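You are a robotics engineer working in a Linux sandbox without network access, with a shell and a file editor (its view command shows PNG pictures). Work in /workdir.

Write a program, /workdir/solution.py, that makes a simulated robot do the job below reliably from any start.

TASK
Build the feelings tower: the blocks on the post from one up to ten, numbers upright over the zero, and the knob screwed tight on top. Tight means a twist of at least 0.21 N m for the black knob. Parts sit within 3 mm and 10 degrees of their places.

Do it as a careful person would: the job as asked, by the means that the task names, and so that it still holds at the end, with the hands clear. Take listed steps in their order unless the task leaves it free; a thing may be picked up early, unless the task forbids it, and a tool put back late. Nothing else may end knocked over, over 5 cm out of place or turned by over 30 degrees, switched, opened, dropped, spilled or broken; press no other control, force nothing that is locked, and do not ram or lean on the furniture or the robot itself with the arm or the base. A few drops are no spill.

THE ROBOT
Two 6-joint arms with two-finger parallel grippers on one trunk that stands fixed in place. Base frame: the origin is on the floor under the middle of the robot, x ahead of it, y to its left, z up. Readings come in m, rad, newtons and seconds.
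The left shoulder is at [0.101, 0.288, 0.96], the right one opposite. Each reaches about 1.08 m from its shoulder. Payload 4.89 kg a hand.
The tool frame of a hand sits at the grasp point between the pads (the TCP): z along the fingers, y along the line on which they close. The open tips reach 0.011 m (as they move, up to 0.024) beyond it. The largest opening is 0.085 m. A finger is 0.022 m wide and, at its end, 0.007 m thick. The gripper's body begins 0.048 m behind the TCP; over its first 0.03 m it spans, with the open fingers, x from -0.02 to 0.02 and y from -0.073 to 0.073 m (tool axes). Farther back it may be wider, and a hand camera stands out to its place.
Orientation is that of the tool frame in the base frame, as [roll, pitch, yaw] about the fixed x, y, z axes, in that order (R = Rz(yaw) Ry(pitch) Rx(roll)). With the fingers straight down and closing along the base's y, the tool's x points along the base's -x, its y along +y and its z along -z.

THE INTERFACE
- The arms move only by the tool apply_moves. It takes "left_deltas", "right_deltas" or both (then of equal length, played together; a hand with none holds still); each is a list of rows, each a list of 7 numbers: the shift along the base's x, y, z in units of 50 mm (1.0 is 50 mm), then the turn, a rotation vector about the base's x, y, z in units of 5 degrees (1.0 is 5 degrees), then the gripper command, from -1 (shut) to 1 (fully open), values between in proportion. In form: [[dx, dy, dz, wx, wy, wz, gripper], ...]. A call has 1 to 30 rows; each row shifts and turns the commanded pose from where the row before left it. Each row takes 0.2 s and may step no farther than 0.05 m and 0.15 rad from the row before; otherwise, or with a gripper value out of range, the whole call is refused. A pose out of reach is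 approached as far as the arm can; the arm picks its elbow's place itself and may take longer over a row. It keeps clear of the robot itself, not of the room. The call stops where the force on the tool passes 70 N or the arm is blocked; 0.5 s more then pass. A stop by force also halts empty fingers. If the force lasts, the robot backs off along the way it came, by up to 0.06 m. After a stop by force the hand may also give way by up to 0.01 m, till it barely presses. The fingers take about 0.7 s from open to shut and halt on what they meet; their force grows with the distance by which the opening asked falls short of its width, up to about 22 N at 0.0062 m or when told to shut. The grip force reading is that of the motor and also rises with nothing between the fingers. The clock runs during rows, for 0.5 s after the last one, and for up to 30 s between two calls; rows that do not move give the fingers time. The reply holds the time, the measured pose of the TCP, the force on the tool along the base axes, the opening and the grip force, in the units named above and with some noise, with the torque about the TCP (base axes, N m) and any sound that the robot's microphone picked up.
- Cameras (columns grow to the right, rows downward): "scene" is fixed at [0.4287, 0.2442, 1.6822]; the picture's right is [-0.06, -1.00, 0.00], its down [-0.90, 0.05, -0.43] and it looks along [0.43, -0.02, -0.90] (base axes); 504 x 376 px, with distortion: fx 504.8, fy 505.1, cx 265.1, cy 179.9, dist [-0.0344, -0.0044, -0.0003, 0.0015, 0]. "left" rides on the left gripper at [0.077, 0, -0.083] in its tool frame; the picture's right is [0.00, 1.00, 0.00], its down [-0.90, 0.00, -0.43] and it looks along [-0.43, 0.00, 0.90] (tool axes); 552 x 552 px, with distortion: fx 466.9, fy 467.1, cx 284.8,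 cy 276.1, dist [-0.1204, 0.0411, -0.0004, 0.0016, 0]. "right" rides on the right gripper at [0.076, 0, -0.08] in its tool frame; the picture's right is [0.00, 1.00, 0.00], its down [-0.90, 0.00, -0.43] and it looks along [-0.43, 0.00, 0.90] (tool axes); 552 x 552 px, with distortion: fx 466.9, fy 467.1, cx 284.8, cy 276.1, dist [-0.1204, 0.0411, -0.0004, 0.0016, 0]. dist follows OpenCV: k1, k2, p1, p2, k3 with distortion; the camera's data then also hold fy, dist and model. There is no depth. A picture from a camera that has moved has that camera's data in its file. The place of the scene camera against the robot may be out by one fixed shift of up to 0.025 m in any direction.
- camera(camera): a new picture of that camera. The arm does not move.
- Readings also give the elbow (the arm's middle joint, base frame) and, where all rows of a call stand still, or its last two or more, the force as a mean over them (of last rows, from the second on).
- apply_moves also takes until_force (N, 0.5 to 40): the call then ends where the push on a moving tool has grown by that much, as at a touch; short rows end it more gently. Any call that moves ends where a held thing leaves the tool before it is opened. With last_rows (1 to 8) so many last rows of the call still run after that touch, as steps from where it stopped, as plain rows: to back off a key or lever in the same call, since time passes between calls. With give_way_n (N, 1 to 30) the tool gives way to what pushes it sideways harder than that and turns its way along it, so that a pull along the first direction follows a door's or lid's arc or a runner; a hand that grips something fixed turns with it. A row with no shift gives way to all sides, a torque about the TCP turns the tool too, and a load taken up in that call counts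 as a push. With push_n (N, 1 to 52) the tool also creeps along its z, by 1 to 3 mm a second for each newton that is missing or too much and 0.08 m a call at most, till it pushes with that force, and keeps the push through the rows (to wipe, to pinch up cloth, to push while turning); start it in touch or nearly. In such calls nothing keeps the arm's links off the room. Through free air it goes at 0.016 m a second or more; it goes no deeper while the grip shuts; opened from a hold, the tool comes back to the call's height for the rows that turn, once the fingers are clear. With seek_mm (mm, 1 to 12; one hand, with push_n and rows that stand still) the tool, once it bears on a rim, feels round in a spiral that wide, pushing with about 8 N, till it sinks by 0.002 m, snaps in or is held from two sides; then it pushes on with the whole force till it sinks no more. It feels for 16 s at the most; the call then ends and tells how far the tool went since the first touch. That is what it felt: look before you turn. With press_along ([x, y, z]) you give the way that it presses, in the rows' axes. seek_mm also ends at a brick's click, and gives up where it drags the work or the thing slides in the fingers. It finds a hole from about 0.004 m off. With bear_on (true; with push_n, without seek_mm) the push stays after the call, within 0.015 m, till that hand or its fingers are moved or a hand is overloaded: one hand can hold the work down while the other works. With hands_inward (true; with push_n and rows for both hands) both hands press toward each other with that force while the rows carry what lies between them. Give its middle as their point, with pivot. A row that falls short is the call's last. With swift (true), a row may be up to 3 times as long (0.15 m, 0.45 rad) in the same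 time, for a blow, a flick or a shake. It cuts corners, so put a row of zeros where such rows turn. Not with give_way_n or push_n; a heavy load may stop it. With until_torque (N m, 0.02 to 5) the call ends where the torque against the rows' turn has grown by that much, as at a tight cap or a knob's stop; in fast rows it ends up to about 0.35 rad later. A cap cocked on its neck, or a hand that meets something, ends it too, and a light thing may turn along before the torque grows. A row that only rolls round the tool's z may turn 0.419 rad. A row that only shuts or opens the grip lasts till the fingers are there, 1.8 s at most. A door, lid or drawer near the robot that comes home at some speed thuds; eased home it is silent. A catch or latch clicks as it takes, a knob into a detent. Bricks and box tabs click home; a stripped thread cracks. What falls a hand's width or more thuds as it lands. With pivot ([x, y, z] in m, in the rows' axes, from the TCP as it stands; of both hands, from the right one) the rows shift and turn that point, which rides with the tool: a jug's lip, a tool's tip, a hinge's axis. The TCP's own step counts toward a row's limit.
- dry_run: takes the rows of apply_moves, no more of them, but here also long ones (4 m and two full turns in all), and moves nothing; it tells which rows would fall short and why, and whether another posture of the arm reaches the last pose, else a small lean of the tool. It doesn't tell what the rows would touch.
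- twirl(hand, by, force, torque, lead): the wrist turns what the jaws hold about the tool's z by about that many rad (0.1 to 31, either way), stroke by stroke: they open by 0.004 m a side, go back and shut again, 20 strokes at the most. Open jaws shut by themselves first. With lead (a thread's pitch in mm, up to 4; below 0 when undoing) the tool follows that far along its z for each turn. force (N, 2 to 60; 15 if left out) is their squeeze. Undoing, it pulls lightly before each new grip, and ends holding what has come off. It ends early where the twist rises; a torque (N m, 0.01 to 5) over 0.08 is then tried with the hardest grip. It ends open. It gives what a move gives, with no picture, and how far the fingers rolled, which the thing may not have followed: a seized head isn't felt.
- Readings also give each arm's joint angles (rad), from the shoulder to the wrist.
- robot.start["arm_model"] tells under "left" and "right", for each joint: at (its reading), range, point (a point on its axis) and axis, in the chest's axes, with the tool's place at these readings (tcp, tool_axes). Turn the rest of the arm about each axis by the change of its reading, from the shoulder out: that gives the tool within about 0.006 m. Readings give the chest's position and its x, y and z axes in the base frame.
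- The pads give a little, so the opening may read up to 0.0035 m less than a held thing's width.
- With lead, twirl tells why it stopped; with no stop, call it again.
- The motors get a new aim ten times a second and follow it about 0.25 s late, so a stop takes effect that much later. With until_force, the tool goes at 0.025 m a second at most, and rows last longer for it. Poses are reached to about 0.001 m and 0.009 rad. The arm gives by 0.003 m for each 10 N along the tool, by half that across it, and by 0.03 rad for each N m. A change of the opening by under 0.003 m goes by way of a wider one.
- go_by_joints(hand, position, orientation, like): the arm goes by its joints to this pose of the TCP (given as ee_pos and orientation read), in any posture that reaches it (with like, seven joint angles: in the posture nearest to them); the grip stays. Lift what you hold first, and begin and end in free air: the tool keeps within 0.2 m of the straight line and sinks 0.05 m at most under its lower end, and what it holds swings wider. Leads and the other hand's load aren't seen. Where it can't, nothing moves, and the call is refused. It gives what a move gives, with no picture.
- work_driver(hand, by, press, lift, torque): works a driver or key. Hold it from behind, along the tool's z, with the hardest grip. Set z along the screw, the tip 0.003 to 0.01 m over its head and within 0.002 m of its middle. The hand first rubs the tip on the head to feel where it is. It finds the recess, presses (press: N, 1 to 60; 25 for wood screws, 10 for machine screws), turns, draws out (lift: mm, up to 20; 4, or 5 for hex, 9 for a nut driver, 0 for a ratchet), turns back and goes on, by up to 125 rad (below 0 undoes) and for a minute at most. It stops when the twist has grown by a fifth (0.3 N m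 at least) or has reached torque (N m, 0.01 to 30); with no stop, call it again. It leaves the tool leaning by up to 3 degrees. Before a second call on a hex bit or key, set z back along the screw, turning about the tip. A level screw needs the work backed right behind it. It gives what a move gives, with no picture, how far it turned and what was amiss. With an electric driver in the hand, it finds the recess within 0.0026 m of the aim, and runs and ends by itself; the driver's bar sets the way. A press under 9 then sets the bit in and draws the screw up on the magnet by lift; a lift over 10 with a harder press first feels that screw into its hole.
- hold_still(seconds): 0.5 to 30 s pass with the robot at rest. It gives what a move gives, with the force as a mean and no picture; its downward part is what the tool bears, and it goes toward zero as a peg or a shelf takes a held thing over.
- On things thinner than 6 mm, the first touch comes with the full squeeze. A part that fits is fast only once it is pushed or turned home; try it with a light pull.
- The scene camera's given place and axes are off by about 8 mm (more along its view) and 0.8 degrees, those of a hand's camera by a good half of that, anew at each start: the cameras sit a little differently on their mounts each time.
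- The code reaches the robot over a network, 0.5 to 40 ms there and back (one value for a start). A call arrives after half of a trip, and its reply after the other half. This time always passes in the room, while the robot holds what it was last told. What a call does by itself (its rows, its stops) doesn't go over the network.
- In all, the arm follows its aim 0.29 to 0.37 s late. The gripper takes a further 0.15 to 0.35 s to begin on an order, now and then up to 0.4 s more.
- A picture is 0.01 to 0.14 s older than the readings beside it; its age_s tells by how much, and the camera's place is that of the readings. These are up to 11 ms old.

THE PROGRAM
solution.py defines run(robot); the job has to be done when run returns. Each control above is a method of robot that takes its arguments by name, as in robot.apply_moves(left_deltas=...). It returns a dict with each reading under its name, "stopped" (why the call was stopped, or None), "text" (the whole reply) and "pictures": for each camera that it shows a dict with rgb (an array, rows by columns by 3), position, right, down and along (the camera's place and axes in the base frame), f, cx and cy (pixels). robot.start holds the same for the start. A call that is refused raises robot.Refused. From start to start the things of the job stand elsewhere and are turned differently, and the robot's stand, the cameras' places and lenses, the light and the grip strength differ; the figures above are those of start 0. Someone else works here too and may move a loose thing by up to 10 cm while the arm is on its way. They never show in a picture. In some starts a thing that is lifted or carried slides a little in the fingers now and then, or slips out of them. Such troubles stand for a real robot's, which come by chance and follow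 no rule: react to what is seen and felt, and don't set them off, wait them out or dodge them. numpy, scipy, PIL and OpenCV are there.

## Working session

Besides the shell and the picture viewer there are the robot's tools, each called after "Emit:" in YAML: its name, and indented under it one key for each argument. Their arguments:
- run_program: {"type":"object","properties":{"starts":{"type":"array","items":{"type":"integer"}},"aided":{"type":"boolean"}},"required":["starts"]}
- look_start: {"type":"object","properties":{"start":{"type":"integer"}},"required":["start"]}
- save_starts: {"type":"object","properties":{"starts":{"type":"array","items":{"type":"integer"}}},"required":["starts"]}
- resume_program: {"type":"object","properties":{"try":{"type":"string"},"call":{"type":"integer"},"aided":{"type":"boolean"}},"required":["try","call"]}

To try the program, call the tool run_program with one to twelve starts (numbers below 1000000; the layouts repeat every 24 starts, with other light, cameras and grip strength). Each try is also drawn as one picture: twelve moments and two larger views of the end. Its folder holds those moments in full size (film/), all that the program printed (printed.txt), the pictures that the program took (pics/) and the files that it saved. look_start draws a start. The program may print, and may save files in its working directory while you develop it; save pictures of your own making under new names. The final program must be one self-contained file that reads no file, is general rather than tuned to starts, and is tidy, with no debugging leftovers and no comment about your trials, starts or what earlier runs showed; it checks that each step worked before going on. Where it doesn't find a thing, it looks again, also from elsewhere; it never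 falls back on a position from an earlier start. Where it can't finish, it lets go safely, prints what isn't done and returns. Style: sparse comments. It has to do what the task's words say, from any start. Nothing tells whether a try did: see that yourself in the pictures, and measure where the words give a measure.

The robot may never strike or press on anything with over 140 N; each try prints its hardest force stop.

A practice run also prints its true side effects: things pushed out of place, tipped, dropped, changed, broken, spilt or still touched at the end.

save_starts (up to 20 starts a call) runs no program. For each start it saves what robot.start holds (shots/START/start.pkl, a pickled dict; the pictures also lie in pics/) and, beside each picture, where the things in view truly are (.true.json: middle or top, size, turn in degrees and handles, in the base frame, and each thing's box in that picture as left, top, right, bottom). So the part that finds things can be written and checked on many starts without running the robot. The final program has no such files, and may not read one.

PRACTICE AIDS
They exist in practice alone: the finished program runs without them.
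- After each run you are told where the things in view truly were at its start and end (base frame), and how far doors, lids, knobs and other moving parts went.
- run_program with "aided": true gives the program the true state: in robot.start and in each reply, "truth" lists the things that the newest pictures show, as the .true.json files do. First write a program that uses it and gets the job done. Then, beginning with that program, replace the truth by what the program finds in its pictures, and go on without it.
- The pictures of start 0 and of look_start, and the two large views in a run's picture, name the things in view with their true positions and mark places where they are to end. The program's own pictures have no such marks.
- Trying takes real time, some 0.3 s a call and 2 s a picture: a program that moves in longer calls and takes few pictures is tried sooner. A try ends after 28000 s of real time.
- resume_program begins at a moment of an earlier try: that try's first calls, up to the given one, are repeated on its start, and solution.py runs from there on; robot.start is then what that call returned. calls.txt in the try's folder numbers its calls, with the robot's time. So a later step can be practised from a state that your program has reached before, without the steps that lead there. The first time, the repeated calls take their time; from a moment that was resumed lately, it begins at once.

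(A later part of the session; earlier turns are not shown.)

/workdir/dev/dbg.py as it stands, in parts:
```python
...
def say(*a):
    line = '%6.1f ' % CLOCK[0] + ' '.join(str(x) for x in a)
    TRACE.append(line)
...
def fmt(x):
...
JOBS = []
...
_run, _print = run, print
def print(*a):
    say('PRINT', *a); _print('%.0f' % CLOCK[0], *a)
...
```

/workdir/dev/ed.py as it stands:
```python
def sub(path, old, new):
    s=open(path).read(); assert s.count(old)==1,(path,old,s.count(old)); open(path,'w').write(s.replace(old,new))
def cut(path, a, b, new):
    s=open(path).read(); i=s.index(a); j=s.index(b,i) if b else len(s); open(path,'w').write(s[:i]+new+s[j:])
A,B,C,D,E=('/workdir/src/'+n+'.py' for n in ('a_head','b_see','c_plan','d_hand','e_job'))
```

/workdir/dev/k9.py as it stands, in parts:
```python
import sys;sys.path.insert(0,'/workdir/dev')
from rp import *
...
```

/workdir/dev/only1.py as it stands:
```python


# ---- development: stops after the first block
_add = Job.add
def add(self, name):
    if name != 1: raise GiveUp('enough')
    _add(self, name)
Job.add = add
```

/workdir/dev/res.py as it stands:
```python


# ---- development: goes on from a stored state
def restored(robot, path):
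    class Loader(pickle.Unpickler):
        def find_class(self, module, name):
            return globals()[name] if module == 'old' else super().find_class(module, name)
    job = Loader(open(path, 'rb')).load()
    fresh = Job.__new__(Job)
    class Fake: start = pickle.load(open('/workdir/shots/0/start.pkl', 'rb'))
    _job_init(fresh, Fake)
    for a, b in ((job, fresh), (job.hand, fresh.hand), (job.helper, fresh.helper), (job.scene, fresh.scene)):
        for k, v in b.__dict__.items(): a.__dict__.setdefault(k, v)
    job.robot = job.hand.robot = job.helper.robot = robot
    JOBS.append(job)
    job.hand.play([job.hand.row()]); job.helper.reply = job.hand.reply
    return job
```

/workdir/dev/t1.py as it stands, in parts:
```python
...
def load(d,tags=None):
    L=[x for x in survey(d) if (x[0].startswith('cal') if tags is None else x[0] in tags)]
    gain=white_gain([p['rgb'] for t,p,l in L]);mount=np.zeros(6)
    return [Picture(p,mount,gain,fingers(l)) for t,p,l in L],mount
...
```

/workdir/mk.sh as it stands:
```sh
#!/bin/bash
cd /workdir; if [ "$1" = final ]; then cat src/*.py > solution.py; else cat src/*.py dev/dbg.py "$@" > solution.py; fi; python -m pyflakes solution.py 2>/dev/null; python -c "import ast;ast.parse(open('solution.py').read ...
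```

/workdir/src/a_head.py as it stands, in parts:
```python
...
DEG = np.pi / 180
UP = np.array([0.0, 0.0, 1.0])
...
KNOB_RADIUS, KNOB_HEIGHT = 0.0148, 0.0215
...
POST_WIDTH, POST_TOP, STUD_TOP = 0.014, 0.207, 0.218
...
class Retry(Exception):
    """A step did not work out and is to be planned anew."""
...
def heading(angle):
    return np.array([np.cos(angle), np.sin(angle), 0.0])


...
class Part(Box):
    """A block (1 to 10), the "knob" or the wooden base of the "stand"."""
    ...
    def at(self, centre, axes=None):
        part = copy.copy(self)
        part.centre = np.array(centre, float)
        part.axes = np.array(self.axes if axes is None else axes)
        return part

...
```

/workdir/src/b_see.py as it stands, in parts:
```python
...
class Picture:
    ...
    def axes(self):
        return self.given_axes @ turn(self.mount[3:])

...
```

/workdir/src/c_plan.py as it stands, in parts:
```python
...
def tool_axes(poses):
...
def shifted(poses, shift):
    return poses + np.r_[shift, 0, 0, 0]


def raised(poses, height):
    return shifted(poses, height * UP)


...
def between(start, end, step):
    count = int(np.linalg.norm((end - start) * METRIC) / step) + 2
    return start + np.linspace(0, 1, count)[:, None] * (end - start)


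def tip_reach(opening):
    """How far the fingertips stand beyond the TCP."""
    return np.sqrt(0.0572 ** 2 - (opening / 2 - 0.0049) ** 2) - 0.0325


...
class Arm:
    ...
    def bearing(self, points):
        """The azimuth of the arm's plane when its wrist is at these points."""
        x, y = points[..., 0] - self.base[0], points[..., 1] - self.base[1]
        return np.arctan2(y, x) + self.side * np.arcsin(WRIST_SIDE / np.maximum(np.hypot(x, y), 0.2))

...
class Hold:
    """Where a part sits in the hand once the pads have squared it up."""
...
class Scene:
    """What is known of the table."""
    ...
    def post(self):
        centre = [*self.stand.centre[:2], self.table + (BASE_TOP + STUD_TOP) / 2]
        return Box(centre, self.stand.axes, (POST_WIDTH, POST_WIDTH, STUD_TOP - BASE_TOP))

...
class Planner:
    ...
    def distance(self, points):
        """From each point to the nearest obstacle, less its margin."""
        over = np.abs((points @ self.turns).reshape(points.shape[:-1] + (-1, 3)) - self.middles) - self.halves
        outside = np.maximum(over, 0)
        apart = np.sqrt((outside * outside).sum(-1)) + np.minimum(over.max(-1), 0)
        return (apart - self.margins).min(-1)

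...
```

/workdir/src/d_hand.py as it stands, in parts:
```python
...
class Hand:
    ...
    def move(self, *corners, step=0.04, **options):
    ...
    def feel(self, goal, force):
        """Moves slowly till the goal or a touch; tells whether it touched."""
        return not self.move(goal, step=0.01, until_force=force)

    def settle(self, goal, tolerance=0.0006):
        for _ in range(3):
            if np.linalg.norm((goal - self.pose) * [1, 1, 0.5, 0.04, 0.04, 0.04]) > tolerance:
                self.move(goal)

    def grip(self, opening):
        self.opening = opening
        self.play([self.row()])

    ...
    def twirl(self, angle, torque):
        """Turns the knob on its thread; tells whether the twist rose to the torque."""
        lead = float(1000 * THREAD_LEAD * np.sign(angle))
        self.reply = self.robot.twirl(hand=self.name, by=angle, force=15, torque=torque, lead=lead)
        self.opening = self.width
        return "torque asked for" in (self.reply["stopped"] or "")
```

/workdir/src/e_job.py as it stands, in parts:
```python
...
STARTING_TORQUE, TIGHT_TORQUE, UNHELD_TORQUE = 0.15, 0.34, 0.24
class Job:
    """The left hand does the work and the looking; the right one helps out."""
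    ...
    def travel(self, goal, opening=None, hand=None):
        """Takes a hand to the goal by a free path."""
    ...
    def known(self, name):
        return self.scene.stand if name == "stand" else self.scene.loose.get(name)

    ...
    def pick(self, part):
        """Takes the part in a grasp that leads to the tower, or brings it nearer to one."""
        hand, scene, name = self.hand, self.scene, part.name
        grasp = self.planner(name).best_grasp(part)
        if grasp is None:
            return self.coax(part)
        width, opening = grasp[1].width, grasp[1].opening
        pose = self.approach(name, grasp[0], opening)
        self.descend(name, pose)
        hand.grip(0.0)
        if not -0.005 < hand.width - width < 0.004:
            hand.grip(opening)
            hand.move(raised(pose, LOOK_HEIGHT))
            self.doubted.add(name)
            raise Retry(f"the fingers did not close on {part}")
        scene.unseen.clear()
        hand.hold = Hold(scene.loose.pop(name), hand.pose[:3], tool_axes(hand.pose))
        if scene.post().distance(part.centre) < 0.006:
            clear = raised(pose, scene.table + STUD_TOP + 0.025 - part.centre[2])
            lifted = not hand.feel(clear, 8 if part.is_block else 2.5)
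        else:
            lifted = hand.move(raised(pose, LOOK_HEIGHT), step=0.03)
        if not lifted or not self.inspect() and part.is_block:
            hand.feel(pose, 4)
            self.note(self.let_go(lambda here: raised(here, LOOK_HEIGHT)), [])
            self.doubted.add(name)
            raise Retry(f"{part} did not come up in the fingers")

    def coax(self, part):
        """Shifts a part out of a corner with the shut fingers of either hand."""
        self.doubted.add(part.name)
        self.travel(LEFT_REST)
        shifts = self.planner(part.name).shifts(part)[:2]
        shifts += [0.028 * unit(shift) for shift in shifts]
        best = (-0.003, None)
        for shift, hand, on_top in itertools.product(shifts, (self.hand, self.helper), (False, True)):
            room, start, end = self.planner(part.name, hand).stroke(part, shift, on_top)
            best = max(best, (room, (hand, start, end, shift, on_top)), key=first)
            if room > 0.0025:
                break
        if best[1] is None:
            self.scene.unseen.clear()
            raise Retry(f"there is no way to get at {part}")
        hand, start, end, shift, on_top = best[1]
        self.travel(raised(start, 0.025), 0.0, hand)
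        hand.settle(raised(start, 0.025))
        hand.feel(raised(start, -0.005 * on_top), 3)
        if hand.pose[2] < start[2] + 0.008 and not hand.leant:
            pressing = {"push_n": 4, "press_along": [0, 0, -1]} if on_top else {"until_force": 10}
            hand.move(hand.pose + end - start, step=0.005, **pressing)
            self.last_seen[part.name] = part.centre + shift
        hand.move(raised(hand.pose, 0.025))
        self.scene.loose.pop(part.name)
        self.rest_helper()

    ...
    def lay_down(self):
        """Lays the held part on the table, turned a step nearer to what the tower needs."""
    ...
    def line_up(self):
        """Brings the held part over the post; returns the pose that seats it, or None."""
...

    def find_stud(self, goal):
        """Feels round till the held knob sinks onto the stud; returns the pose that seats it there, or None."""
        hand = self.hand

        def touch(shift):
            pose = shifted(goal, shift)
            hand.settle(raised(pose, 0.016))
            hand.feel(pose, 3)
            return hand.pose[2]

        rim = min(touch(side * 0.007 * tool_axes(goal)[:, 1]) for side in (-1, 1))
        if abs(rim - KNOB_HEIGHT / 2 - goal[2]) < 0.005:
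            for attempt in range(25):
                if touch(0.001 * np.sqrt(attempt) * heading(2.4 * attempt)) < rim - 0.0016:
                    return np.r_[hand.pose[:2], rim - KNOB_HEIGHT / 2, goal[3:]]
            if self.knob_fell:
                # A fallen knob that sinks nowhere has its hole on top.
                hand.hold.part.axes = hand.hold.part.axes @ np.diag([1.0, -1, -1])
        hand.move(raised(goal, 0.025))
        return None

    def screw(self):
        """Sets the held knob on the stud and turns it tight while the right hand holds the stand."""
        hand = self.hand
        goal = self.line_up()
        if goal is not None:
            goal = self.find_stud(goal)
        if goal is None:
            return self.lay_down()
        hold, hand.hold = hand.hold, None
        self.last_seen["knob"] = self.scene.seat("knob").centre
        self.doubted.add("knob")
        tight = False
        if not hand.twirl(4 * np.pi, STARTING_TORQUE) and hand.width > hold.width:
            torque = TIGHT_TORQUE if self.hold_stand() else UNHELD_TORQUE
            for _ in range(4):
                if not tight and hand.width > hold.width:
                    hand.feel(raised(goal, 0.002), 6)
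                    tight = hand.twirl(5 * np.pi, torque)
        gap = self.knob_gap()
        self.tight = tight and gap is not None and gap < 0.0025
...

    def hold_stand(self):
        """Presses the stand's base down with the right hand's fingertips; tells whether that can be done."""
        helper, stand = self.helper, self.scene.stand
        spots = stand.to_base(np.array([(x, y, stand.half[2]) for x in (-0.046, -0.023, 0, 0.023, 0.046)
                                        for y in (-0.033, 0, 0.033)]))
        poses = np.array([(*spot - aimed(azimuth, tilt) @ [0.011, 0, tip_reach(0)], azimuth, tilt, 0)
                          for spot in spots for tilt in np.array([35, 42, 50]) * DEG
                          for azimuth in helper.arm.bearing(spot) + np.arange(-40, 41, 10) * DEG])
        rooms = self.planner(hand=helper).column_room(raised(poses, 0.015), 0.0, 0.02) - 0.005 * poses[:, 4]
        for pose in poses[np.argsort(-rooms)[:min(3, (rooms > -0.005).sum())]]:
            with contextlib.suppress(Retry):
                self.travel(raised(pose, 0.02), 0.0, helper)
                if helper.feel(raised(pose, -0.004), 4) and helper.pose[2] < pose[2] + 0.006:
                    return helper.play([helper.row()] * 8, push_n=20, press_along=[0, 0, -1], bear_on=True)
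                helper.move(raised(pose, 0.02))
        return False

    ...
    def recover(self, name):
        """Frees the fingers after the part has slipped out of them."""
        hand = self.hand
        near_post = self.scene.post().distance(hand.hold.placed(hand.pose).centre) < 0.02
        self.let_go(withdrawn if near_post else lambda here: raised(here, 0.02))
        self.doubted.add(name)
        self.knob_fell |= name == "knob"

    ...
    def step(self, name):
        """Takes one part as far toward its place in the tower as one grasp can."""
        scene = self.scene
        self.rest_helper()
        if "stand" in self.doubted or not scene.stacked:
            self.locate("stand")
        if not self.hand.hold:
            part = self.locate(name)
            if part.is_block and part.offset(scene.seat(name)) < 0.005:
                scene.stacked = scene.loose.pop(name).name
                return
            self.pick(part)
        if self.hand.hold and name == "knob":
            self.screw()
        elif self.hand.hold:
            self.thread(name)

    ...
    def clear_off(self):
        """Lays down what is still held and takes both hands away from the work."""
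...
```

Emit:
resume_program:
  try: "011_start39"
  call: 265
  aided: true

```text
start 39: the program ran to its end; ended at 516 s after 23 calls; force stops 0; side effects: none; picture: runs/015_start39/film.png
truly, at the start (base frame, m): tower stand middle [0.875, 0.225, 0.839], turned 18.0 degrees; number one block middle [0.97, 0.002, 0.739], turned -138.0 degrees; number two block middle [0.742, 0.424, 0.739], turned -165.0 degrees; number three block middle [0.869, 0.455, 0.739], turned 30.0 degrees; number four block middle [0.711, 0.112, 0.739], turned 73.0 degrees; number five block middle [0.828, 0.352, 0.739], turned 48.0 degrees; number six block middle [0.926, 0.083, 0.739], turned -6.0 degrees; number seven block middle [0.698, 0.544, 0.739], turned -111.0 degrees; number eight block middle [0.823, 0.096, 0.739], turned 120.0 degrees; number nine block middle [0.732, 0.332, 0.739], turned -106.0 degrees; number ten block middle [0.674, 0.203, 0.739], turned 61.0 degrees; black knob middle [0.904, 0.369, 0.741], turned 48.0 degrees; door lever middle [0.439, 0.666, 1.021], turned to -0.0 degrees (shut 0.0, open 40.0); blue plug middle [0.646, -0.128, 0.737], turned 0.0 degrees; green plug middle [0.68, -0.052, 0.737], turned 0.0 degrees; white plug middle [0.714, -0.128, 0.737], turned 0.0 degrees
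truly, at the end (base frame, m): tower stand middle [0.875, 0.225, 0.839], turned 18.0 degrees; number one block middle [0.875, 0.225, 0.767], turned 18.0 degrees; number two block middle [0.874, 0.225, 0.785], turned 18.0 degrees; number three block middle [0.874, 0.225, 0.803], turned 18.0 degrees; number four block middle [0.874, 0.225, 0.821], turned 18.0 degrees; number five block middle [0.874, 0.226, 0.838], turned 18.0 degrees; number six block middle [0.874, 0.226, 0.856], turned 18.0 degrees; number seven block middle [0.874, 0.225, 0.874], turned 18.0 degrees; number eight block middle [0.874, 0.226, 0.892], turned 18.0 degrees; number nine block middle [0.875, 0.225, 0.91], turned 18.0 degrees; number ten block middle [0.875, 0.226, 0.928], turned 18.0 degrees; black knob middle [0.875, 0.225, 0.953], turned 33.0 degrees; leaflet middle [1.117, 0.174, 0.863], turned -91.0 degrees; grey worry stone middle [0.975, 0.488, 0.74], turned -20.0 degrees; red plug middle [0.748, -0.052, 0.737], turned 0.0 degrees; white worry stone middle [1.063, 0.488, 0.74], turned -2.0 degrees
truly, parts that move: door lever turns from 0 (shut) to 40 (open) degrees: -0 at the start, -0 to -0 on the way, -0 at the end
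twirl (875.0 225.3 972.7|-3.8 1.3 0.0) 0.0433 12.566 6 None [0.5 0.3 0.4] [{'centre': [0.875, 0.225, 0.953], 'yaw': 33.0, 'tilt': 0, 'foot_top_z': [0.943, 0.964]}]
up (875.2 225.0 983.2|-3.8 1.2 -0.4) 0.0853 None None None [-0.5  0.5  0.2] [{'centre': [0.875, 0.225, 0.953], 'yaw': 33.0, 'tilt': 0, 'foot_top_z': [0.943, 0.964]}]
calls 24 cpu 1 odd 0
```

```bash
cd /workdir; grep -n -B3 -A2 twirl runs/013_start39/calls.txt | head -12; head -3 runs/013_start39/calls.txt; python - <<'EOF'
from PIL import Image
import numpy as np
ims=[Image.open('runs/013_start39/film/'+n) for n in ('00_440s.png','01_493s.png')];print(ims[0].size)
EOF
```

```text
282-282 457.2 s apply_moves
283-283 458.3 s apply_moves
284-284 459.6 s apply_moves
285:285 493.3 s twirl
286-286 494.4 s apply_moves
287-287 495.3 s apply_moves
--
289-289 498.2 s apply_moves
290-290 499.8 s apply_moves
291-291 502.2 s apply_moves
292:292 570.8 s twirl
293-293 572.7 s apply_moves
1 2.4 s apply_moves
2 4.9 s apply_moves
3 4.9 s camera
(640, 400)
```

```bash
cd /workdir; cat > /tmp/x1.py <<'EOF'
def _run(robot):
    def show(o, tag):
        c = robot.camera(camera='left'); t = [t for t in c.get('truth', []) if 'knob' in t['name']]
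        _print(tag, o['time_s'], o['left_ee_pos'], o['left_orientation'], o['left_grip_width'], o.get('fingers rolled'), o.get('strokes'), o['stopped'], o['left_force'], [{k: v for k, v in x.items() if k not in ('box', 'size', 'handles', 'name')} for x in t])
    show(robot.twirl(hand='left', by=4 * np.pi, force=15, torque=.15, lead=1.25), 'twirl')
    show(robot.apply_moves(left_deltas=[[0, 0, .2, 0, 0, 0, 1], [0, 0, 0, 0, 0, 0, 1]] + [[0] * 6 + [1]] * 4), 'up')
class JJ: scene = Scene(); mount = np.zeros(6)
JOBS.append(JJ)
EOF
./mk.sh dev/res.py /tmp/x1.py
```

```text
(no output)
```

Emit:
resume_program:
  try: "013_start39"
  call: 284
  aided: true

```text
start 39: the program ran to its end; ended at 516 s after 4 calls; force stops 0; side effects: none; picture: runs/016_start39/film.png
truly, at the start (base frame, m): tower stand middle [0.875, 0.225, 0.839], turned 18.0 degrees; number one block middle [0.97, 0.002, 0.739], turned -138.0 degrees; number two block middle [0.742, 0.424, 0.739], turned -165.0 degrees; number three block middle [0.869, 0.455, 0.739], turned 30.0 degrees; number four block middle [0.711, 0.112, 0.739], turned 73.0 degrees; number five block middle [0.828, 0.352, 0.739], turned 48.0 degrees; number six block middle [0.926, 0.083, 0.739], turned -6.0 degrees; number seven block middle [0.698, 0.544, 0.739], turned -111.0 degrees; number eight block middle [0.823, 0.096, 0.739], turned 120.0 degrees; number nine block middle [0.732, 0.332, 0.739], turned -106.0 degrees; number ten block middle [0.674, 0.203, 0.739], turned 61.0 degrees; black knob middle [0.904, 0.369, 0.741], turned 48.0 degrees; door lever middle [0.439, 0.666, 1.021], turned to -0.0 degrees (shut 0.0, open 40.0); blue plug middle [0.646, -0.128, 0.737], turned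 0.0 degrees; green plug middle [0.68, -0.052, 0.737], turned 0.0 degrees; white plug middle [0.714, -0.128, 0.737], turned 0.0 degrees
truly, at the end (base frame, m): tower stand middle [0.875, 0.224, 0.839], turned 17.0 degrees; number one block middle [0.875, 0.223, 0.767], turned 17.0 degrees; number two block middle [0.875, 0.223, 0.785], turned 16.0 degrees; number three block middle [0.875, 0.223, 0.803], turned 17.0 degrees; number four block middle [0.875, 0.224, 0.821], turned 17.0 degrees; number five block middle [0.875, 0.224, 0.838], turned 17.0 degrees; number six block middle [0.875, 0.224, 0.856], turned 17.0 degrees; number seven block middle [0.876, 0.223, 0.874], turned 17.0 degrees; number eight block middle [0.875, 0.223, 0.892], turned 17.0 degrees; number nine block middle [0.876, 0.224, 0.91], turned 17.0 degrees; number ten block middle [0.876, 0.224, 0.928], turned 17.0 degrees; black knob middle [0.875, 0.224, 0.954], turned 29.0 degrees; leaflet middle [1.117, 0.174, 0.863], turned -91.0 degrees; red plug middle [0.748, -0.052, 0.737], turned 0.0 degrees; white worry stone middle [1.063, 0.488, 0.74], turned -2.0 degrees; green plug middle [0.68, -0.052, 0.737], turned 0.0 degrees
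truly, parts that move: door lever turns from 0 (shut) to 40 (open) degrees: -0 at the start, -0 to -0 on the way, -0 at the end
twirl 513.5 [0.8749, 0.224, 0.9783] [-3.128, 0.021, 3.065] 0.0434 12.566 6 None [0.8, -0.3, -0.4] [{'centre': [0.875, 0.224, 0.954], 'yaw': 29.0, 'tilt': 0, 'foot_top_z': [0.943, 0.965]}]
up 515.5 [0.8738, 0.2238, 0.9885] [-3.128, 0.021, 3.065] 0.0847 None None None [-0.2, 0.7, 0.8] [{'centre': [0.875, 0.224, 0.954], 'yaw': 29.0, 'tilt': 0, 'foot_top_z': [0.943, 0.965]}]
calls 5 cpu 0 odd 0
```

```bash
cd /workdir; cat > /tmp/e3.py <<'EOF'
import sys;sys.path.insert(0,'/workdir/dev')
from ed import *
cut(E,'''    def find_stud(self, goal):''','''    def hold_stand(self):''','''    def find_stud(self, goal):
        """Feels round the goal till the held knob sinks onto the stud; tells whether it did."""
        hand = self.hand

        def touch(shift):
            pose = shifted(goal, shift)
            hand.settle(raised(pose, 0.016))
            hand.feel(pose, 3)
            return hand.pose[2]

        rim = min(touch(side * 0.007 * tool_axes(goal)[:, 1]) for side in (-1, 1))
        if abs(rim - KNOB_HEIGHT / 2 - goal[2]) < 0.005:
            if any(touch(0.001 * np.sqrt(k) * heading(2.4 * k)) < rim - 0.0016 for k in range(25)):
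                return True
            if self.knob_fell:
                # A fallen knob that sinks nowhere has its hole on top.
                hand.hold.part.axes = hand.hold.part.axes @ np.diag([1.0, -1, -1])
        hand.move(raised(goal, 0.025))
        return False

    def knob_grasp(self):
        """The pose that grasps the knob at its place."""
        centre = self.scene.seat("knob").centre
        return np.r_[centre + 0.02 * UP, self.hand.arm.bearing(centre), 0, 0]

    def screw(self):
        """Sets the held knob on the stud and turns it tight while the right hand holds the stand."""
        hand = self.hand
        goal = self.line_up()
        if goal is None or not self.find_stud(goal):
            return self.lay_down()
        hand.hold = None
        self.last_seen["knob"] = self.scene.seat("knob").centre
        self.doubted.add("knob")
        tight = False
        if not hand.twirl(3 * np.pi, STARTING_TORQUE) and hand.width > KNOB_RADIUS:
            torque = TIGHT_TORQUE if self.hold_stand() else UNHELD_TORQUE
            for _ in range(7):
                if not tight and hand.width > KNOB_RADIUS:
                    hand.feel(self.knob_grasp(), 6)
                    tight = hand.twirl(3 * np.pi, torque)
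        self.tight = tight and abs(self.knob_gap()) < 0.003
        if not self.tight:
            self.unscrew()
            raise Retry("the knob did not go home")

    def knob_gap(self):
        """Feels how far the knob's top stands above its place; far below zero if there is no knob on the stud."""
        hand, top = self.hand, self.knob_grasp()
        top[2:4] = self.scene.table + STUD_TOP + KNOB_HEIGHT / 2 + tip_reach(0), hand.pose[3]
        hand.move(raised(top, 0.02))
        hand.grip(0.0)
        hand.feel(raised(top, -0.007), 3)
        gap = hand.pose[2] - top[2]
        hand.move(raised(top, 0.02))
        return gap

    def unscrew(self):
        """Takes the knob off the stud again, if it is on it."""
        hand, seat, grasp = self.hand, self.scene.seat("knob"), self.knob_grasp()
        hold = Hold(seat, grasp[:3], tool_axes(grasp))
        for _ in range(6):
            gap = self.knob_gap()
            if gap < -0.005:
                break
            hand.grip(hold.opening)
            hand.feel(raised(grasp, gap), 6)
            hand.twirl(-4 * np.pi, 2 * TIGHT_TORQUE)
            if abs(hand.width - hold.width) < 0.004:
                hand.hold, hand.opening = hold, 0.0
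                self.doubted.discard("knob")
                hand.feel(raised(hand.pose, 0.025), 6)
                return
        self.knob_fell = True

''')
sub(E,"hand.feel(clear, 8 if part.is_block else 2.5)","hand.feel(clear, 8)")
sub(E,'''                return
            self.pick(part)
''','''                return
            if part.is_block or scene.post().distance(part.centre) > 0.006:
                self.pick(part)
            else:
                self.doubted.add(scene.loose.pop(name).name)
                self.travel(raised(self.knob_grasp(), 0.04))
                self.unscrew()
''')
EOF
python /tmp/e3.py; ./mk.sh dev/only1.py
```

```text
(no output)
```

Emit:
run_program:
  starts: [52,42]
  aided: true

```text
start 52: the program ran to its end; ended at 158 s after 61 calls; force stops 0; side effects: none; picture: runs/017_start52/film.png
truly, at the start (base frame, m): tower stand middle [0.793, 0.202, 0.839], turned -94.0 degrees; number one block middle [0.941, -0.02, 0.739], turned 15.0 degrees; number two block middle [0.723, 0.438, 0.739], turned 158.0 degrees; number three block middle [0.905, 0.308, 0.739], turned 104.0 degrees; number four block middle [0.666, 0.176, 0.739], turned -137.0 degrees; number five block middle [0.875, 0.498, 0.739], turned -72.0 degrees; number six block middle [0.9, 0.125, 0.739], turned 177.0 degrees; number seven block middle [0.725, 0.344, 0.739], turned -121.0 degrees; number eight block middle [0.804, 0.065, 0.739], turned 95.0 degrees; number nine block middle [0.826, 0.338, 0.739], turned -76.0 degrees; number ten block middle [0.658, 0.063, 0.739], turned -114.0 degrees; black knob middle [0.901, 0.205, 0.741], turned 136.0 degrees; blue plug middle [0.646, -0.128, 0.737], turned 0.0 degrees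; green plug middle [0.68, -0.052, 0.737], turned 0.0 degrees; white plug middle [0.714, -0.128, 0.737], turned 0.0 degrees; red plug middle [0.748, -0.052, 0.737], turned 0.0 degrees
truly, at the end (base frame, m): tower stand middle [0.793, 0.202, 0.839], turned -94.0 degrees; number one block middle [0.792, 0.202, 0.767], turned -94.0 degrees; number three block middle [0.905, 0.308, 0.739], turned 104.0 degrees; number four block middle [0.666, 0.176, 0.739], turned -137.0 degrees; number six block middle [0.9, 0.125, 0.739], turned 177.0 degrees; number eight block middle [0.804, 0.065, 0.739], turned 95.0 degrees; number nine block middle [0.826, 0.338, 0.739], turned -76.0 degrees; number ten block middle [0.658, 0.063, 0.739], turned -114.0 degrees; black knob middle [0.901, 0.205, 0.741], turned 136.0 degrees; blue plug middle [0.646, -0.128, 0.737], turned 0.0 degrees
129 Trying again: block 1 lies otherwise than thought
155 Stopped: enough.
158 Not in place: block 2, block 3, block 4, block 5, block 6, block 7, block 8, block 9, block 10, the knob.
calls 62 cpu 50 odd 0

start 42: the program ran to its end; ended at 129 s after 57 calls; force stops 0; side effects: none; picture: runs/017_start42/film.png
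truly, at the start (base frame, m): tower stand middle [0.811, 0.224, 0.839], turned 156.0 degrees; number one block middle [0.929, 0.018, 0.739], turned 154.0 degrees; number two block middle [0.886, 0.468, 0.739], turned 119.0 degrees; number three block middle [0.916, 0.392, 0.739], turned -131.0 degrees; number four block middle [0.777, 0.052, 0.739], turned 80.0 degrees; number five block middle [0.713, 0.434, 0.739], turned 34.0 degrees; number six block middle [0.884, 0.098, 0.739], turned -35.0 degrees; number seven block middle [0.691, 0.053, 0.739], turned -178.0 degrees; number eight block middle [0.682, 0.238, 0.739], turned -71.0 degrees; number nine block middle [0.667, 0.343, 0.739], turned 164.0 degrees; number ten block middle [0.632, -0.032, 0.739], turned 90.0 degrees; black knob middle [0.649, 0.509, 0.741], turned -82.0 degrees; door lever middle [0.439, 0.666, 1.021], turned to -0.0 degrees (shut 0.0, open 40.0); blue plug middle [0.646, -0.128, 0.737], turned 0.0 degrees; green plug middle [0.68, -0.052, 0.737], turned 0.0 degrees; white plug middle [0.714, -0.128, 0.737], turned 0.0 degrees
truly, at the end (base frame, m): tower stand middle [0.811, 0.224, 0.839], turned 156.0 degrees; number one block middle [0.812, 0.225, 0.767], turned 156.0 degrees; number two block middle [0.886, 0.468, 0.739], turned 119.0 degrees; number three block middle [0.916, 0.392, 0.739], turned -131.0 degrees; number four block middle [0.777, 0.052, 0.739], turned 80.0 degrees; number six block middle [0.884, 0.098, 0.739], turned -35.0 degrees; number seven block middle [0.691, 0.053, 0.739], turned -178.0 degrees; number eight block middle [0.682, 0.238, 0.739], turned -71.0 degrees; number ten block middle [0.632, -0.032, 0.739], turned 90.0 degrees; black knob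 middle [0.649, 0.509, 0.741], turned -82.0 degrees; blue plug middle [0.646, -0.128, 0.737], turned 0.0 degrees
truly, parts that move: door lever turns from 0 (shut) to 40 (open) degrees: -0 at the start, -0 to -0 on the way, -0 at the end
126 Stopped: enough.
129 Not in place: block 2, block 3, block 4, block 5, block 6, block 7, block 8, block 9, block 10, the knob.
calls 58 cpu 32 odd 0
```

```bash
cd /workdir; for s in 52 42; do grep -E 'feel|coax|> pick|shifts|PRINT|!!' runs/017_start$s/trace.txt | cut -c1-190; echo; done; python - <<'EOF'
import pickle
for s in (52,42):
  L=pickle.load(open(f'runs/017_start{s}/log.pkl','rb'))
  for i,(m,k,o) in enumerate(L):
    if 'push_n' in k: print(s,i,len(k.get('left_deltas',[])),o['time_s']-L[i-1][2]['time_s'],L[i-1][2]['left_ee_pos'],o['left_ee_pos'],o['left_force'],o['stopped'])
EOF
```

```text
  20.9 > pick 1[940.8, -19.7, 738.3] yaw 15 up 1.00
  20.9  > coax 1[940.8, -19.7, 738.3] yaw 15 up 1.00
  41.0   shifts 1[940.8, -19.7, 738.3] yaw 15 up 1.00 -> [[-0.021, 0.077, 0.0] [-0.05, 0.087, 0.0]]  
  78.4   feel (960.5 -56.6 762.6|-137.3 -19.9 11.8) 3 -> False (960.8 -58.6 762.3|-137.6 -19.8 11.7) F [0.2, 0.0, -0.6] 
  95.3 > pick 1[927.4, 66.5, 738.3] yaw 14 up 1.00
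 109.3  feel (922.4 83.6 754.3|104.7 -50.0 -0.0) 6 -> False (923.6 84.2 754.7|104.8 -50.0 0.2) F [0.4, 0.5, -0.6] 
 124.3   feel (690.1 263.0 770.9|-2.0 9.2 0.0) 4 -> True (690.7 262.4 773.7|-2.1 9.2 0.1) F [-0.2, 0.7, 0.7] 
 126.8 > pick 1[690.6, 262.9, 748.3] yaw -92 up -0.00
 128.6 PRINT Trying again: block 1 lies otherwise than thought
 128.6 > pick 1[708.1, 262.0, 738.3] yaw -92 up 1.00
 133.1  feel (694.9 262.4 755.9|-1.8 38.0 -0.0) 6 -> False (695.0 261.7 755.8|-1.7 37.8 0.1) F [-0.3, 0.1, 0.4] 
 143.5  feel (779.3 203.1 946.8|-4.1 37.9 0.0) 7 -> False (778.9 203.3 947.1|-3.8 37.9 0.2) F [2.2, 0.3, 1.1] 
 152.2  feel (779.1 203.3 782.7|-4.1 37.9 0.0) 8 -> False (779.1 202.7 783.9|-3.9 38.0 0.0) F [2.6, -0.3, 4.1] 
 155.4 PRINT Stopped: enough.
 157.9 PRINT Not in place: block 2, block 3, block 4, block 5, block 6, block 7, block 8, block 9, block 10, the knob.

  21.0 > pick 1[929.4, 18.8, 740.0] yaw 154 up 1.00
  21.0  > coax 1[929.4, 18.8, 740.0] yaw 154 up 1.00
  40.4   shifts 1[929.4, 18.8, 740.0] yaw 154 up 1.00 -> [[-0.097, 0.026, 0.0] [-0.077, 0.021, 0.0] [0.0, 0.04, 0.0] ..13]  cpu3
  56.0   feel (923.1 29.8 765.0|-43.2 48.3 -1.2) 3 -> True (922.0 28.9 771.8|-43.6 48.6 -1.6) F [0.6, -0.4, 0.5] 
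  69.9 > pick 1[891.1, 29.5, 740.0] yaw 153 up 1.00
  69.9  > coax 1[891.1, 29.5, 740.0] yaw 153 up 1.00
  75.4   shifts 1[891.1, 29.5, 740.0] yaw 153 up 1.00 -> [[-0.058, 0.016, 0.0] [-0.08, 0.0, 0.0] [-0.039, 0.01, 0.0] ..10]  
  87.7   feel (929.0 23.0 762.1|-22.9 43.0 16.6) 3 -> False (928.5 23.3 760.4|-22.8 43.4 16.8) F [-0.2, -0.4, 0.2] 
  96.4 > pick 1[838.4, 46.5, 740.0] yaw 158 up 1.00
 102.6  feel (825.6 51.7 757.8|-22.5 38.0 -0.0) 6 -> False (825.5 51.9 758.6|-22.8 38.0 -0.4) F [0.0, 0.5, 1.2] 
 115.0  feel (797.6 230.3 949.3|-23.9 38.3 0.0) 7 -> False (798.4 229.9 951.5|-23.7 38.4 -0.0) F [-1.8, 0.9, 0.2] 
 123.7  feel (797.7 230.3 785.4|-23.9 38.3 0.0) 8 -> False (798.6 230.3 786.7|-24.2 38.3 0.0) F [-0.7, -3.9, 4.1] 
 126.5 PRINT Stopped: enough.
 129.3 PRINT Not in place: block 2, block 3, block 4, block 5, block 6, block 7, block 8, block 9, block 10, the knob.

42 20 21 4.799999999999997 [0.922, 0.0289, 0.7718] [0.826, 0.0548, 0.7584] [-0.5, 0.0, 1.0] None
```

```bash
cd /workdir; cat > /tmp/e4.py <<'EOF'
import sys;sys.path.insert(0,'/workdir/dev')
from ed import *
sub(E,'''            hand.move(hand.pose + end - start, step=0.005, **pressing)
''','''            for pose in between(hand.pose, hand.pose + end - start, 0.025)[1:]:
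                if not hand.move(pose, step=0.005, **pressing) or hand.pose[2] < start[2] - 0.004:
                    break
''')
EOF
python /tmp/e4.py; cat > dev/kdrop.py <<'EOF'
def _run(robot):
    job = restored(robot, '/workdir/dev/state_011_start39_265.pkl'); hand = job.hand
    hand.hold = Hold(Part('knob').at(hand.pose[:3] - .0185 * UP), hand.pose[:3], tool_axes(hand.pose))
    job.travel(np.array(DROP) * [1, 1, 1, DEG, DEG, DEG])
    robot.apply_moves(left_deltas=[[0] * 6 + [1]]); job.recover('knob')
    try: job.add('knob')
    except GiveUp as e: print(e)
    job.clear_off(); print('tight', job.tight)
_search = Job.search
def search(self, name):
    try: _search(self, name)
    finally:
        for n, k, o in self.robot.log[::-1]:
            t = [t for t in o.get('truth') or [] if name in str(t.get('name'))]
            if t: say('TRUTH', {k: v for k, v in t[0].items() if k not in ('box', 'size', 'handles', 'name')}); break
        if self.known(name): say('FOUND', fmt(self.known(name)), self.known(name).axes[2].round(2))
Job.search = search
EOF
echo 'DROP = (.78, .36, .79, 10, 58, 0)' > /tmp/d.py; ./mk.sh dev/res.py dev/kdrop.py /tmp/d.py
```

```text
(no output)
```

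Emit:
resume_program:
  try: "011_start39"
  call: 265
  aided: true

```text
start 39: the program ran to its end; ended at 711 s after 55 calls; force stops 0; side effects: none; picture: runs/018_start39/film.png
truly, at the start (base frame, m): tower stand middle [0.875, 0.225, 0.839], turned 18.0 degrees; number one block middle [0.97, 0.002, 0.739], turned -138.0 degrees; number two block middle [0.742, 0.424, 0.739], turned -165.0 degrees; number three block middle [0.869, 0.455, 0.739], turned 30.0 degrees; number four block middle [0.711, 0.112, 0.739], turned 73.0 degrees; number five block middle [0.828, 0.352, 0.739], turned 48.0 degrees; number six block middle [0.926, 0.083, 0.739], turned -6.0 degrees; number seven block middle [0.698, 0.544, 0.739], turned -111.0 degrees; number eight block middle [0.823, 0.096, 0.739], turned 120.0 degrees; number nine block middle [0.732, 0.332, 0.739], turned -106.0 degrees; number ten block middle [0.674, 0.203, 0.739], turned 61.0 degrees; black knob middle [0.904, 0.369, 0.741], turned 48.0 degrees; door lever middle [0.439, 0.666, 1.021], turned to -0.0 degrees (shut 0.0, open 40.0); blue plug middle [0.646, -0.128, 0.737], turned 0.0 degrees; green plug middle [0.68, -0.052, 0.737], turned 0.0 degrees; white plug middle [0.714, -0.128, 0.737], turned 0.0 degrees
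truly, at the end (base frame, m): tower stand middle [0.875, 0.225, 0.839], turned 18.0 degrees; number one block middle [0.875, 0.225, 0.767], turned 18.0 degrees; number two block middle [0.875, 0.225, 0.785], turned 18.0 degrees; number three block middle [0.875, 0.225, 0.803], turned 18.0 degrees; number four block middle [0.875, 0.225, 0.821], turned 18.0 degrees; number five block middle [0.875, 0.225, 0.839], turned 18.0 degrees; number six block middle [0.875, 0.225, 0.857], turned 18.0 degrees; number seven block middle [0.876, 0.225, 0.875], turned 18.0 degrees; number eight block middle [0.875, 0.225, 0.893], turned 18.0 degrees; number nine block middle [0.876, 0.225, 0.911], turned 17.0 degrees; number ten block middle [0.875, 0.225, 0.929], turned 17.0 degrees; black knob middle [0.875, 0.225, 0.948], turned 1.0 degrees; blue plug middle [0.646, -0.128, 0.737], turned 0.0 degrees
truly, parts that move: door lever turns from 0 (shut) to 40 (open) degrees: -0 at the start, -0 to -0 on the way, -0 at the end
711 tight True
calls 56 cpu 6 odd 1
```

```bash
cd /workdir; cat > dev/tl.sh <<'EOF'
#!/bin/bash
# last run's trace, short
d=${1:-$(ls -d /workdir/runs/* | tail -1)}; grep -v -E 'route|fitted|^.{7} +(grip|print)' $d/trace.txt | cut -c1-${W:-175}
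EOF
chmod +x dev/tl.sh; dev/tl.sh | head -70
```

```text
 446.9 > recover knob
 449.5 > search knob
 453.3  examine knob[740.4, 349.2, 741.3] yaw -1 up 1.00 pic6 -> True knob[726.4, 348.1, 745.3] yaw 97 up 0.00 
 453.3 TRUTH {'centre': [0.727, 0.348, 0.744], 'yaw': 98.0, 'tilt': 90, 'foot_top_z': [0.726, 0.763]}
 453.3 FOUND knob[726.4, 348.1, 745.3] yaw 97 up 0.00 [0. 1. 0.]
 453.3 > pick knob[726.4, 348.1, 745.3] yaw 97 up 0.00
 453.3  best_grasp knob[726.4, 348.1, 745.3] yaw 97 up 0.00 -> [(741.7 349.9 763.6|7.0 -40.0 0.0) hold[0.0, 0.0, 23.8]]  
 459.0  confirm knob pic10 -> True knob[727.1, 347.9, 745.3] yaw 99 up 0.00 share 0.81 
 462.2  feel (742.3 350.2 763.6|8.8 -40.0 0.0) 6 -> False (742.2 351.1 763.5|8.8 -39.8 -0.0) F [0.4, -0.4, -0.2] 
 465.7  inspect -> True hold[0.3, 0.3, 23.7] knob[726.1, 348.8, 806.2] yaw 99 up -0.01 share 0.67 
 465.7 > screw
 465.7  > lay_down
 473.1   feel (712.0 341.7 755.7|5.0 50.2 0.0) 4 -> False (713.3 342.0 756.5|4.6 50.1 0.1) F [1.6, 0.0, 3.5] 
 475.7 > pick knob[731.3, 343.7, 741.3] yaw 95 up 1.00
 475.7  best_grasp knob[731.3, 343.7, 741.3] yaw 95 up 1.00 -> [(731.3 343.7 759.6|5.0 0.0 0.0) hold[0.0, 0.0, 18.3]]  
 478.1  confirm knob pic21 -> True knob[732.6, 343.8, 741.3] yaw 91 up 1.00 share 0.84 
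 481.3  feel (732.6 343.8 759.6|5.0 -0.0 -0.0) 6 -> False (732.4 343.6 760.0|4.8 -0.1 -0.1) F [0.1, 0.2, 0.7] 
 484.8  inspect -> True hold[-0.3, 0.1, 19.2] knob[733.2, 343.9, 800.1] yaw 91 up 1.00 share 0.89 
 484.8 > screw
 488.6  inspect -> True hold[-0.3, 0.3, 19.3] knob[846.5, 227.5, 967.7] yaw 82 up 1.00 share 0.68 
 488.6  confirm stand pic28 -> True stand[875.3, 224.9, 748.0] yaw 18 up 1.00 share 1.00 
 489.8  inspect -> True hold[-0.3, 0.3, 19.0] knob[875.0, 225.2, 967.0] yaw 82 up 1.00 share 0.73 
 492.4   feel (874.5 217.6 967.5|-4.3 -0.1 0.0) 3 -> True (873.8 217.3 978.1|-4.4 -0.3 -0.2) F [-0.5, -0.9, 0.2] 
 494.7   feel (875.5 231.6 967.5|-4.3 -0.1 0.0) 3 -> True (875.3 231.3 978.4|-4.1 0.0 0.3) F [0.3, 0.6, 2.2] 
 497.1   feel (875.0 224.6 967.5|-4.3 -0.1 0.0) 3 -> True (875.2 224.8 975.3|-4.2 -0.1 -0.1) F [0.3, -0.2, 0.8] 
 497.1  find_stud (875.0 224.6 967.5|-4.3 -0.1 0.0) -> True  
 539.0  twirl 9.425 0.15 -> False (875.2 224.5 973.6|-3.7 -0.3 -1.2) rolled 9.425 w 0.0449 
 539.0  > hold_stand
 545.8   feel (812.8 234.1 778.7|43.4 50.0 0.0) 4 -> True (813.1 233.5 781.8|43.7 50.0 0.1) F [-0.4, 0.1, 1.9] 
 550.1  feel (875.3 224.9 968.5|-4.3 0.0 0.0) 6 -> False (875.5 224.6 969.1|-4.2 -0.1 -0.2) F [-0.4, -0.3, 0.3] 
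 592.6  twirl 9.425 0.34 -> False (875.6 224.7 966.9|-4.3 0.1 -0.6) rolled 9.425 w 0.0449 
 593.8  feel (875.3 224.9 968.5|-4.3 0.0 0.0) 6 -> False (875.2 224.6 968.7|-4.3 -0.2 0.0) F [-1.1, -0.2, -0.2] 
 637.8  twirl 9.425 0.34 -> False (874.8 226.2 967.6|-4.9 -0.2 0.2) rolled 9.425 w 0.0449 
 639.1  feel (875.3 224.9 968.5|-4.3 0.0 0.0) 6 -> False (875.4 224.1 968.2|-4.1 -0.1 0.2) F [-0.9, 0.4, 0.4] 
 682.3  twirl 9.425 0.34 -> False (874.3 224.9 967.1|-4.2 -0.1 -0.3) rolled 9.425 w 0.0449 
 683.4  feel (875.3 224.9 968.5|-4.3 0.0 0.0) 6 -> False (875.8 224.8 967.6|-4.2 -0.0 0.2) F [0.8, 0.2, -1.0] 
 696.2 !! call 48 the twist at the wrist rose to the torque asked for
 696.2  twirl 9.425 0.34 -> True (875.3 224.6 968.3|-15.8 -0.0 0.1) rolled 0.0 w 0.0449 
 700.7   feel (875.3 224.9 976.8|-15.8 0.0 0.0) 3 -> True (875.6 224.7 982.9|-15.8 -0.0 0.1) F [-0.7, 0.5, 1.7] 
 701.8  knob_gap -> -0.0008803  
 711.1 PRINT tight True
 711.1 room 0.6175 [ 0.858 -0.037  0.793] [1.027 0.176 0.73 ] table 0.7305405818242752 [ 4.1 -3.  -2.8  3.7  2.7 -8.5]
```

```bash
cd /workdir && cat mk.sh && wc -l src/* && cat src/a_head.py
```

```text
#!/bin/bash
cd /workdir; if [ "$1" = final ]; then cat src/*.py > solution.py; else cat src/*.py dev/dbg.py "$@" > solution.py; fi; python -m pyflakes solution.py 2>/dev/null; python -c "import ast;ast.parse(open('solution.py').read())"
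  140 src/a_head.py
  432 src/b_see.py
  499 src/c_plan.py
   97 src/d_hand.py
  634 src/e_job.py
 1802 total
"""Builds the feelings tower: ten number blocks on the post, then the knob screwed tight."""
import contextlib
import copy
import heapq
import itertools

import cv2
import numpy as np
from scipy import ndimage
from scipy.spatial.distance import cdist
from scipy.spatial.transform import Rotation

DEG = np.pi / 180
UP = np.array([0.0, 0.0, 1.0])
RANDOM = np.random.default_rng(0)
CORNERS = np.array(list(itertools.product((-1.0, 1.0), repeat=3)))

BLOCK_HUES = (224, 193, 137, 91, 52.5, 40, 24, 7.5, 355.5, 281)
BLOCK_HUE_SPANS = (15, 15, 20, 18, 7, 7, 8, 7, 7, 28)
BLOCK_WIDTH, BLOCK_HEIGHT = 0.038, 0.018
KNOB_RADIUS, KNOB_HEIGHT = 0.0148, 0.0215
BASE_SIZE, BASE_TOP = (0.130, 0.100, 0.021), 0.028
POST_WIDTH, POST_TOP, STUD_TOP = 0.014, 0.207, 0.218
THREAD_LEAD, THREAD_TRAVEL = 0.00125, 0.0075
BEVELS = {"block": 0.0016, "knob": 0.0005, "stand": 0.003}
SPEAKER_SIZE = (0.070, 0.070, 0.125)


class GiveUp(Exception):
    """The job cannot go on."""


class Retry(Exception):
    """A step did not work out and is to be planned anew."""


class Slipped(Exception):
    """The held part has left the fingers."""


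def turn(vector):
    return Rotation.from_rotvec(vector).as_matrix()


def turn_of(matrix):
    return Rotation.from_matrix(matrix).as_rotvec()


def yawed(angle):
    return turn(angle * UP)


def heading(angle):
    return np.array([np.cos(angle), np.sin(angle), 0.0])


def unit(vector):
    return vector / np.linalg.norm(vector)


def first(option):
    return option[0]


def wrap(angle):
    return (angle + np.pi) % (2 * np.pi) - np.pi


class Box:
    def __init__(self, centre, axes, size):
        self.centre = np.array(centre, float)
        self.axes = np.array(axes, float)
        self.half = np.array(size, float) / 2

    @property
    def yaw(self):
        return np.arctan2(self.axes[1, 0], self.axes[0, 0])

    def to_base(self, points):
        return self.centre + points @ self.axes.T

    def distance(self, points):
        over = np.abs((points - self.centre) @ self.axes) - self.half
        return np.linalg.norm(np.maximum(over, 0), axis=-1) + np.minimum(over.max(-1), 0)

    def hides(self, eye, points, margin=0.002):
        start = (eye - self.centre) @ self.axes
        ray = (points - eye) @ self.axes
        ray[np.abs(ray) < 1e-9] = 1e-9
        ends = np.array([(side * (self.half + margin) - start) / ray for side in (-1, 1)])
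        enter, leave = ends.min(0).max(-1), ends.max(0).min(-1)
        return (enter < leave) & (leave > 0) & (enter < 0.99)


class Part(Box):
    """A block (1 to 10), the "knob" or the wooden base of the "stand"."""

    def __init__(self, name):
        self.name = name
        self.is_block = isinstance(name, int)
        if self.is_block:
            size = (0.037 + 0.003 * name, BLOCK_WIDTH, BLOCK_HEIGHT)
        else:
            size = BASE_SIZE if name == "stand" else (2 * KNOB_RADIUS, 2 * KNOB_RADIUS, KNOB_HEIGHT)
        super().__init__(np.zeros(3), np.eye(3), size)
        self.shape = CORNERS * self.half
        if name == "knob":
            self.shape = np.array([(r * heading(a) + z * UP) * self.half for a in np.arange(0, 360, 15) * DEG
                                   for r, z in ((1, -1), (1, 0.72), (0.83, 1))])

    def __str__(self):
        return f"block {self.name}" if self.is_block else f"the {self.name}"

    def at(self, centre, axes=None):
        part = copy.copy(self)
        part.centre = np.array(centre, float)
        part.axes = np.array(self.axes if axes is None else axes)
        return part

    def offset(self, other):
        return float(np.abs(self.to_base(self.shape) - other.to_base(self.shape)).max())

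    def rise(self):
        """Height of the centre over what the part lies on."""
        if self.name == "stand":
            return BASE_TOP - self.half[2]
        return -(self.shape @ self.axes[2]).min()

    def lies_flat(self):
        return np.abs(self.axes[2]).max() > 0.9999

    def resting_axes(self):
        sides = [np.eye(3), turn([np.pi / 2, 0, 0]), turn([0, np.pi / 2, 0])]
        return sides[:3 if self.is_block else 2 if self.name == "knob" else 1]


def leaning_card(foot, yaw):
    """The room taken by a sheet that leans back on its prop, from the middle of its lower edge."""
    axes = yawed(yaw) @ turn([0, 20 * DEG, 0])
    return Box(foot + axes @ [0.098, 0, 0.14], axes, (0.2, 0.46, 0.34))
```

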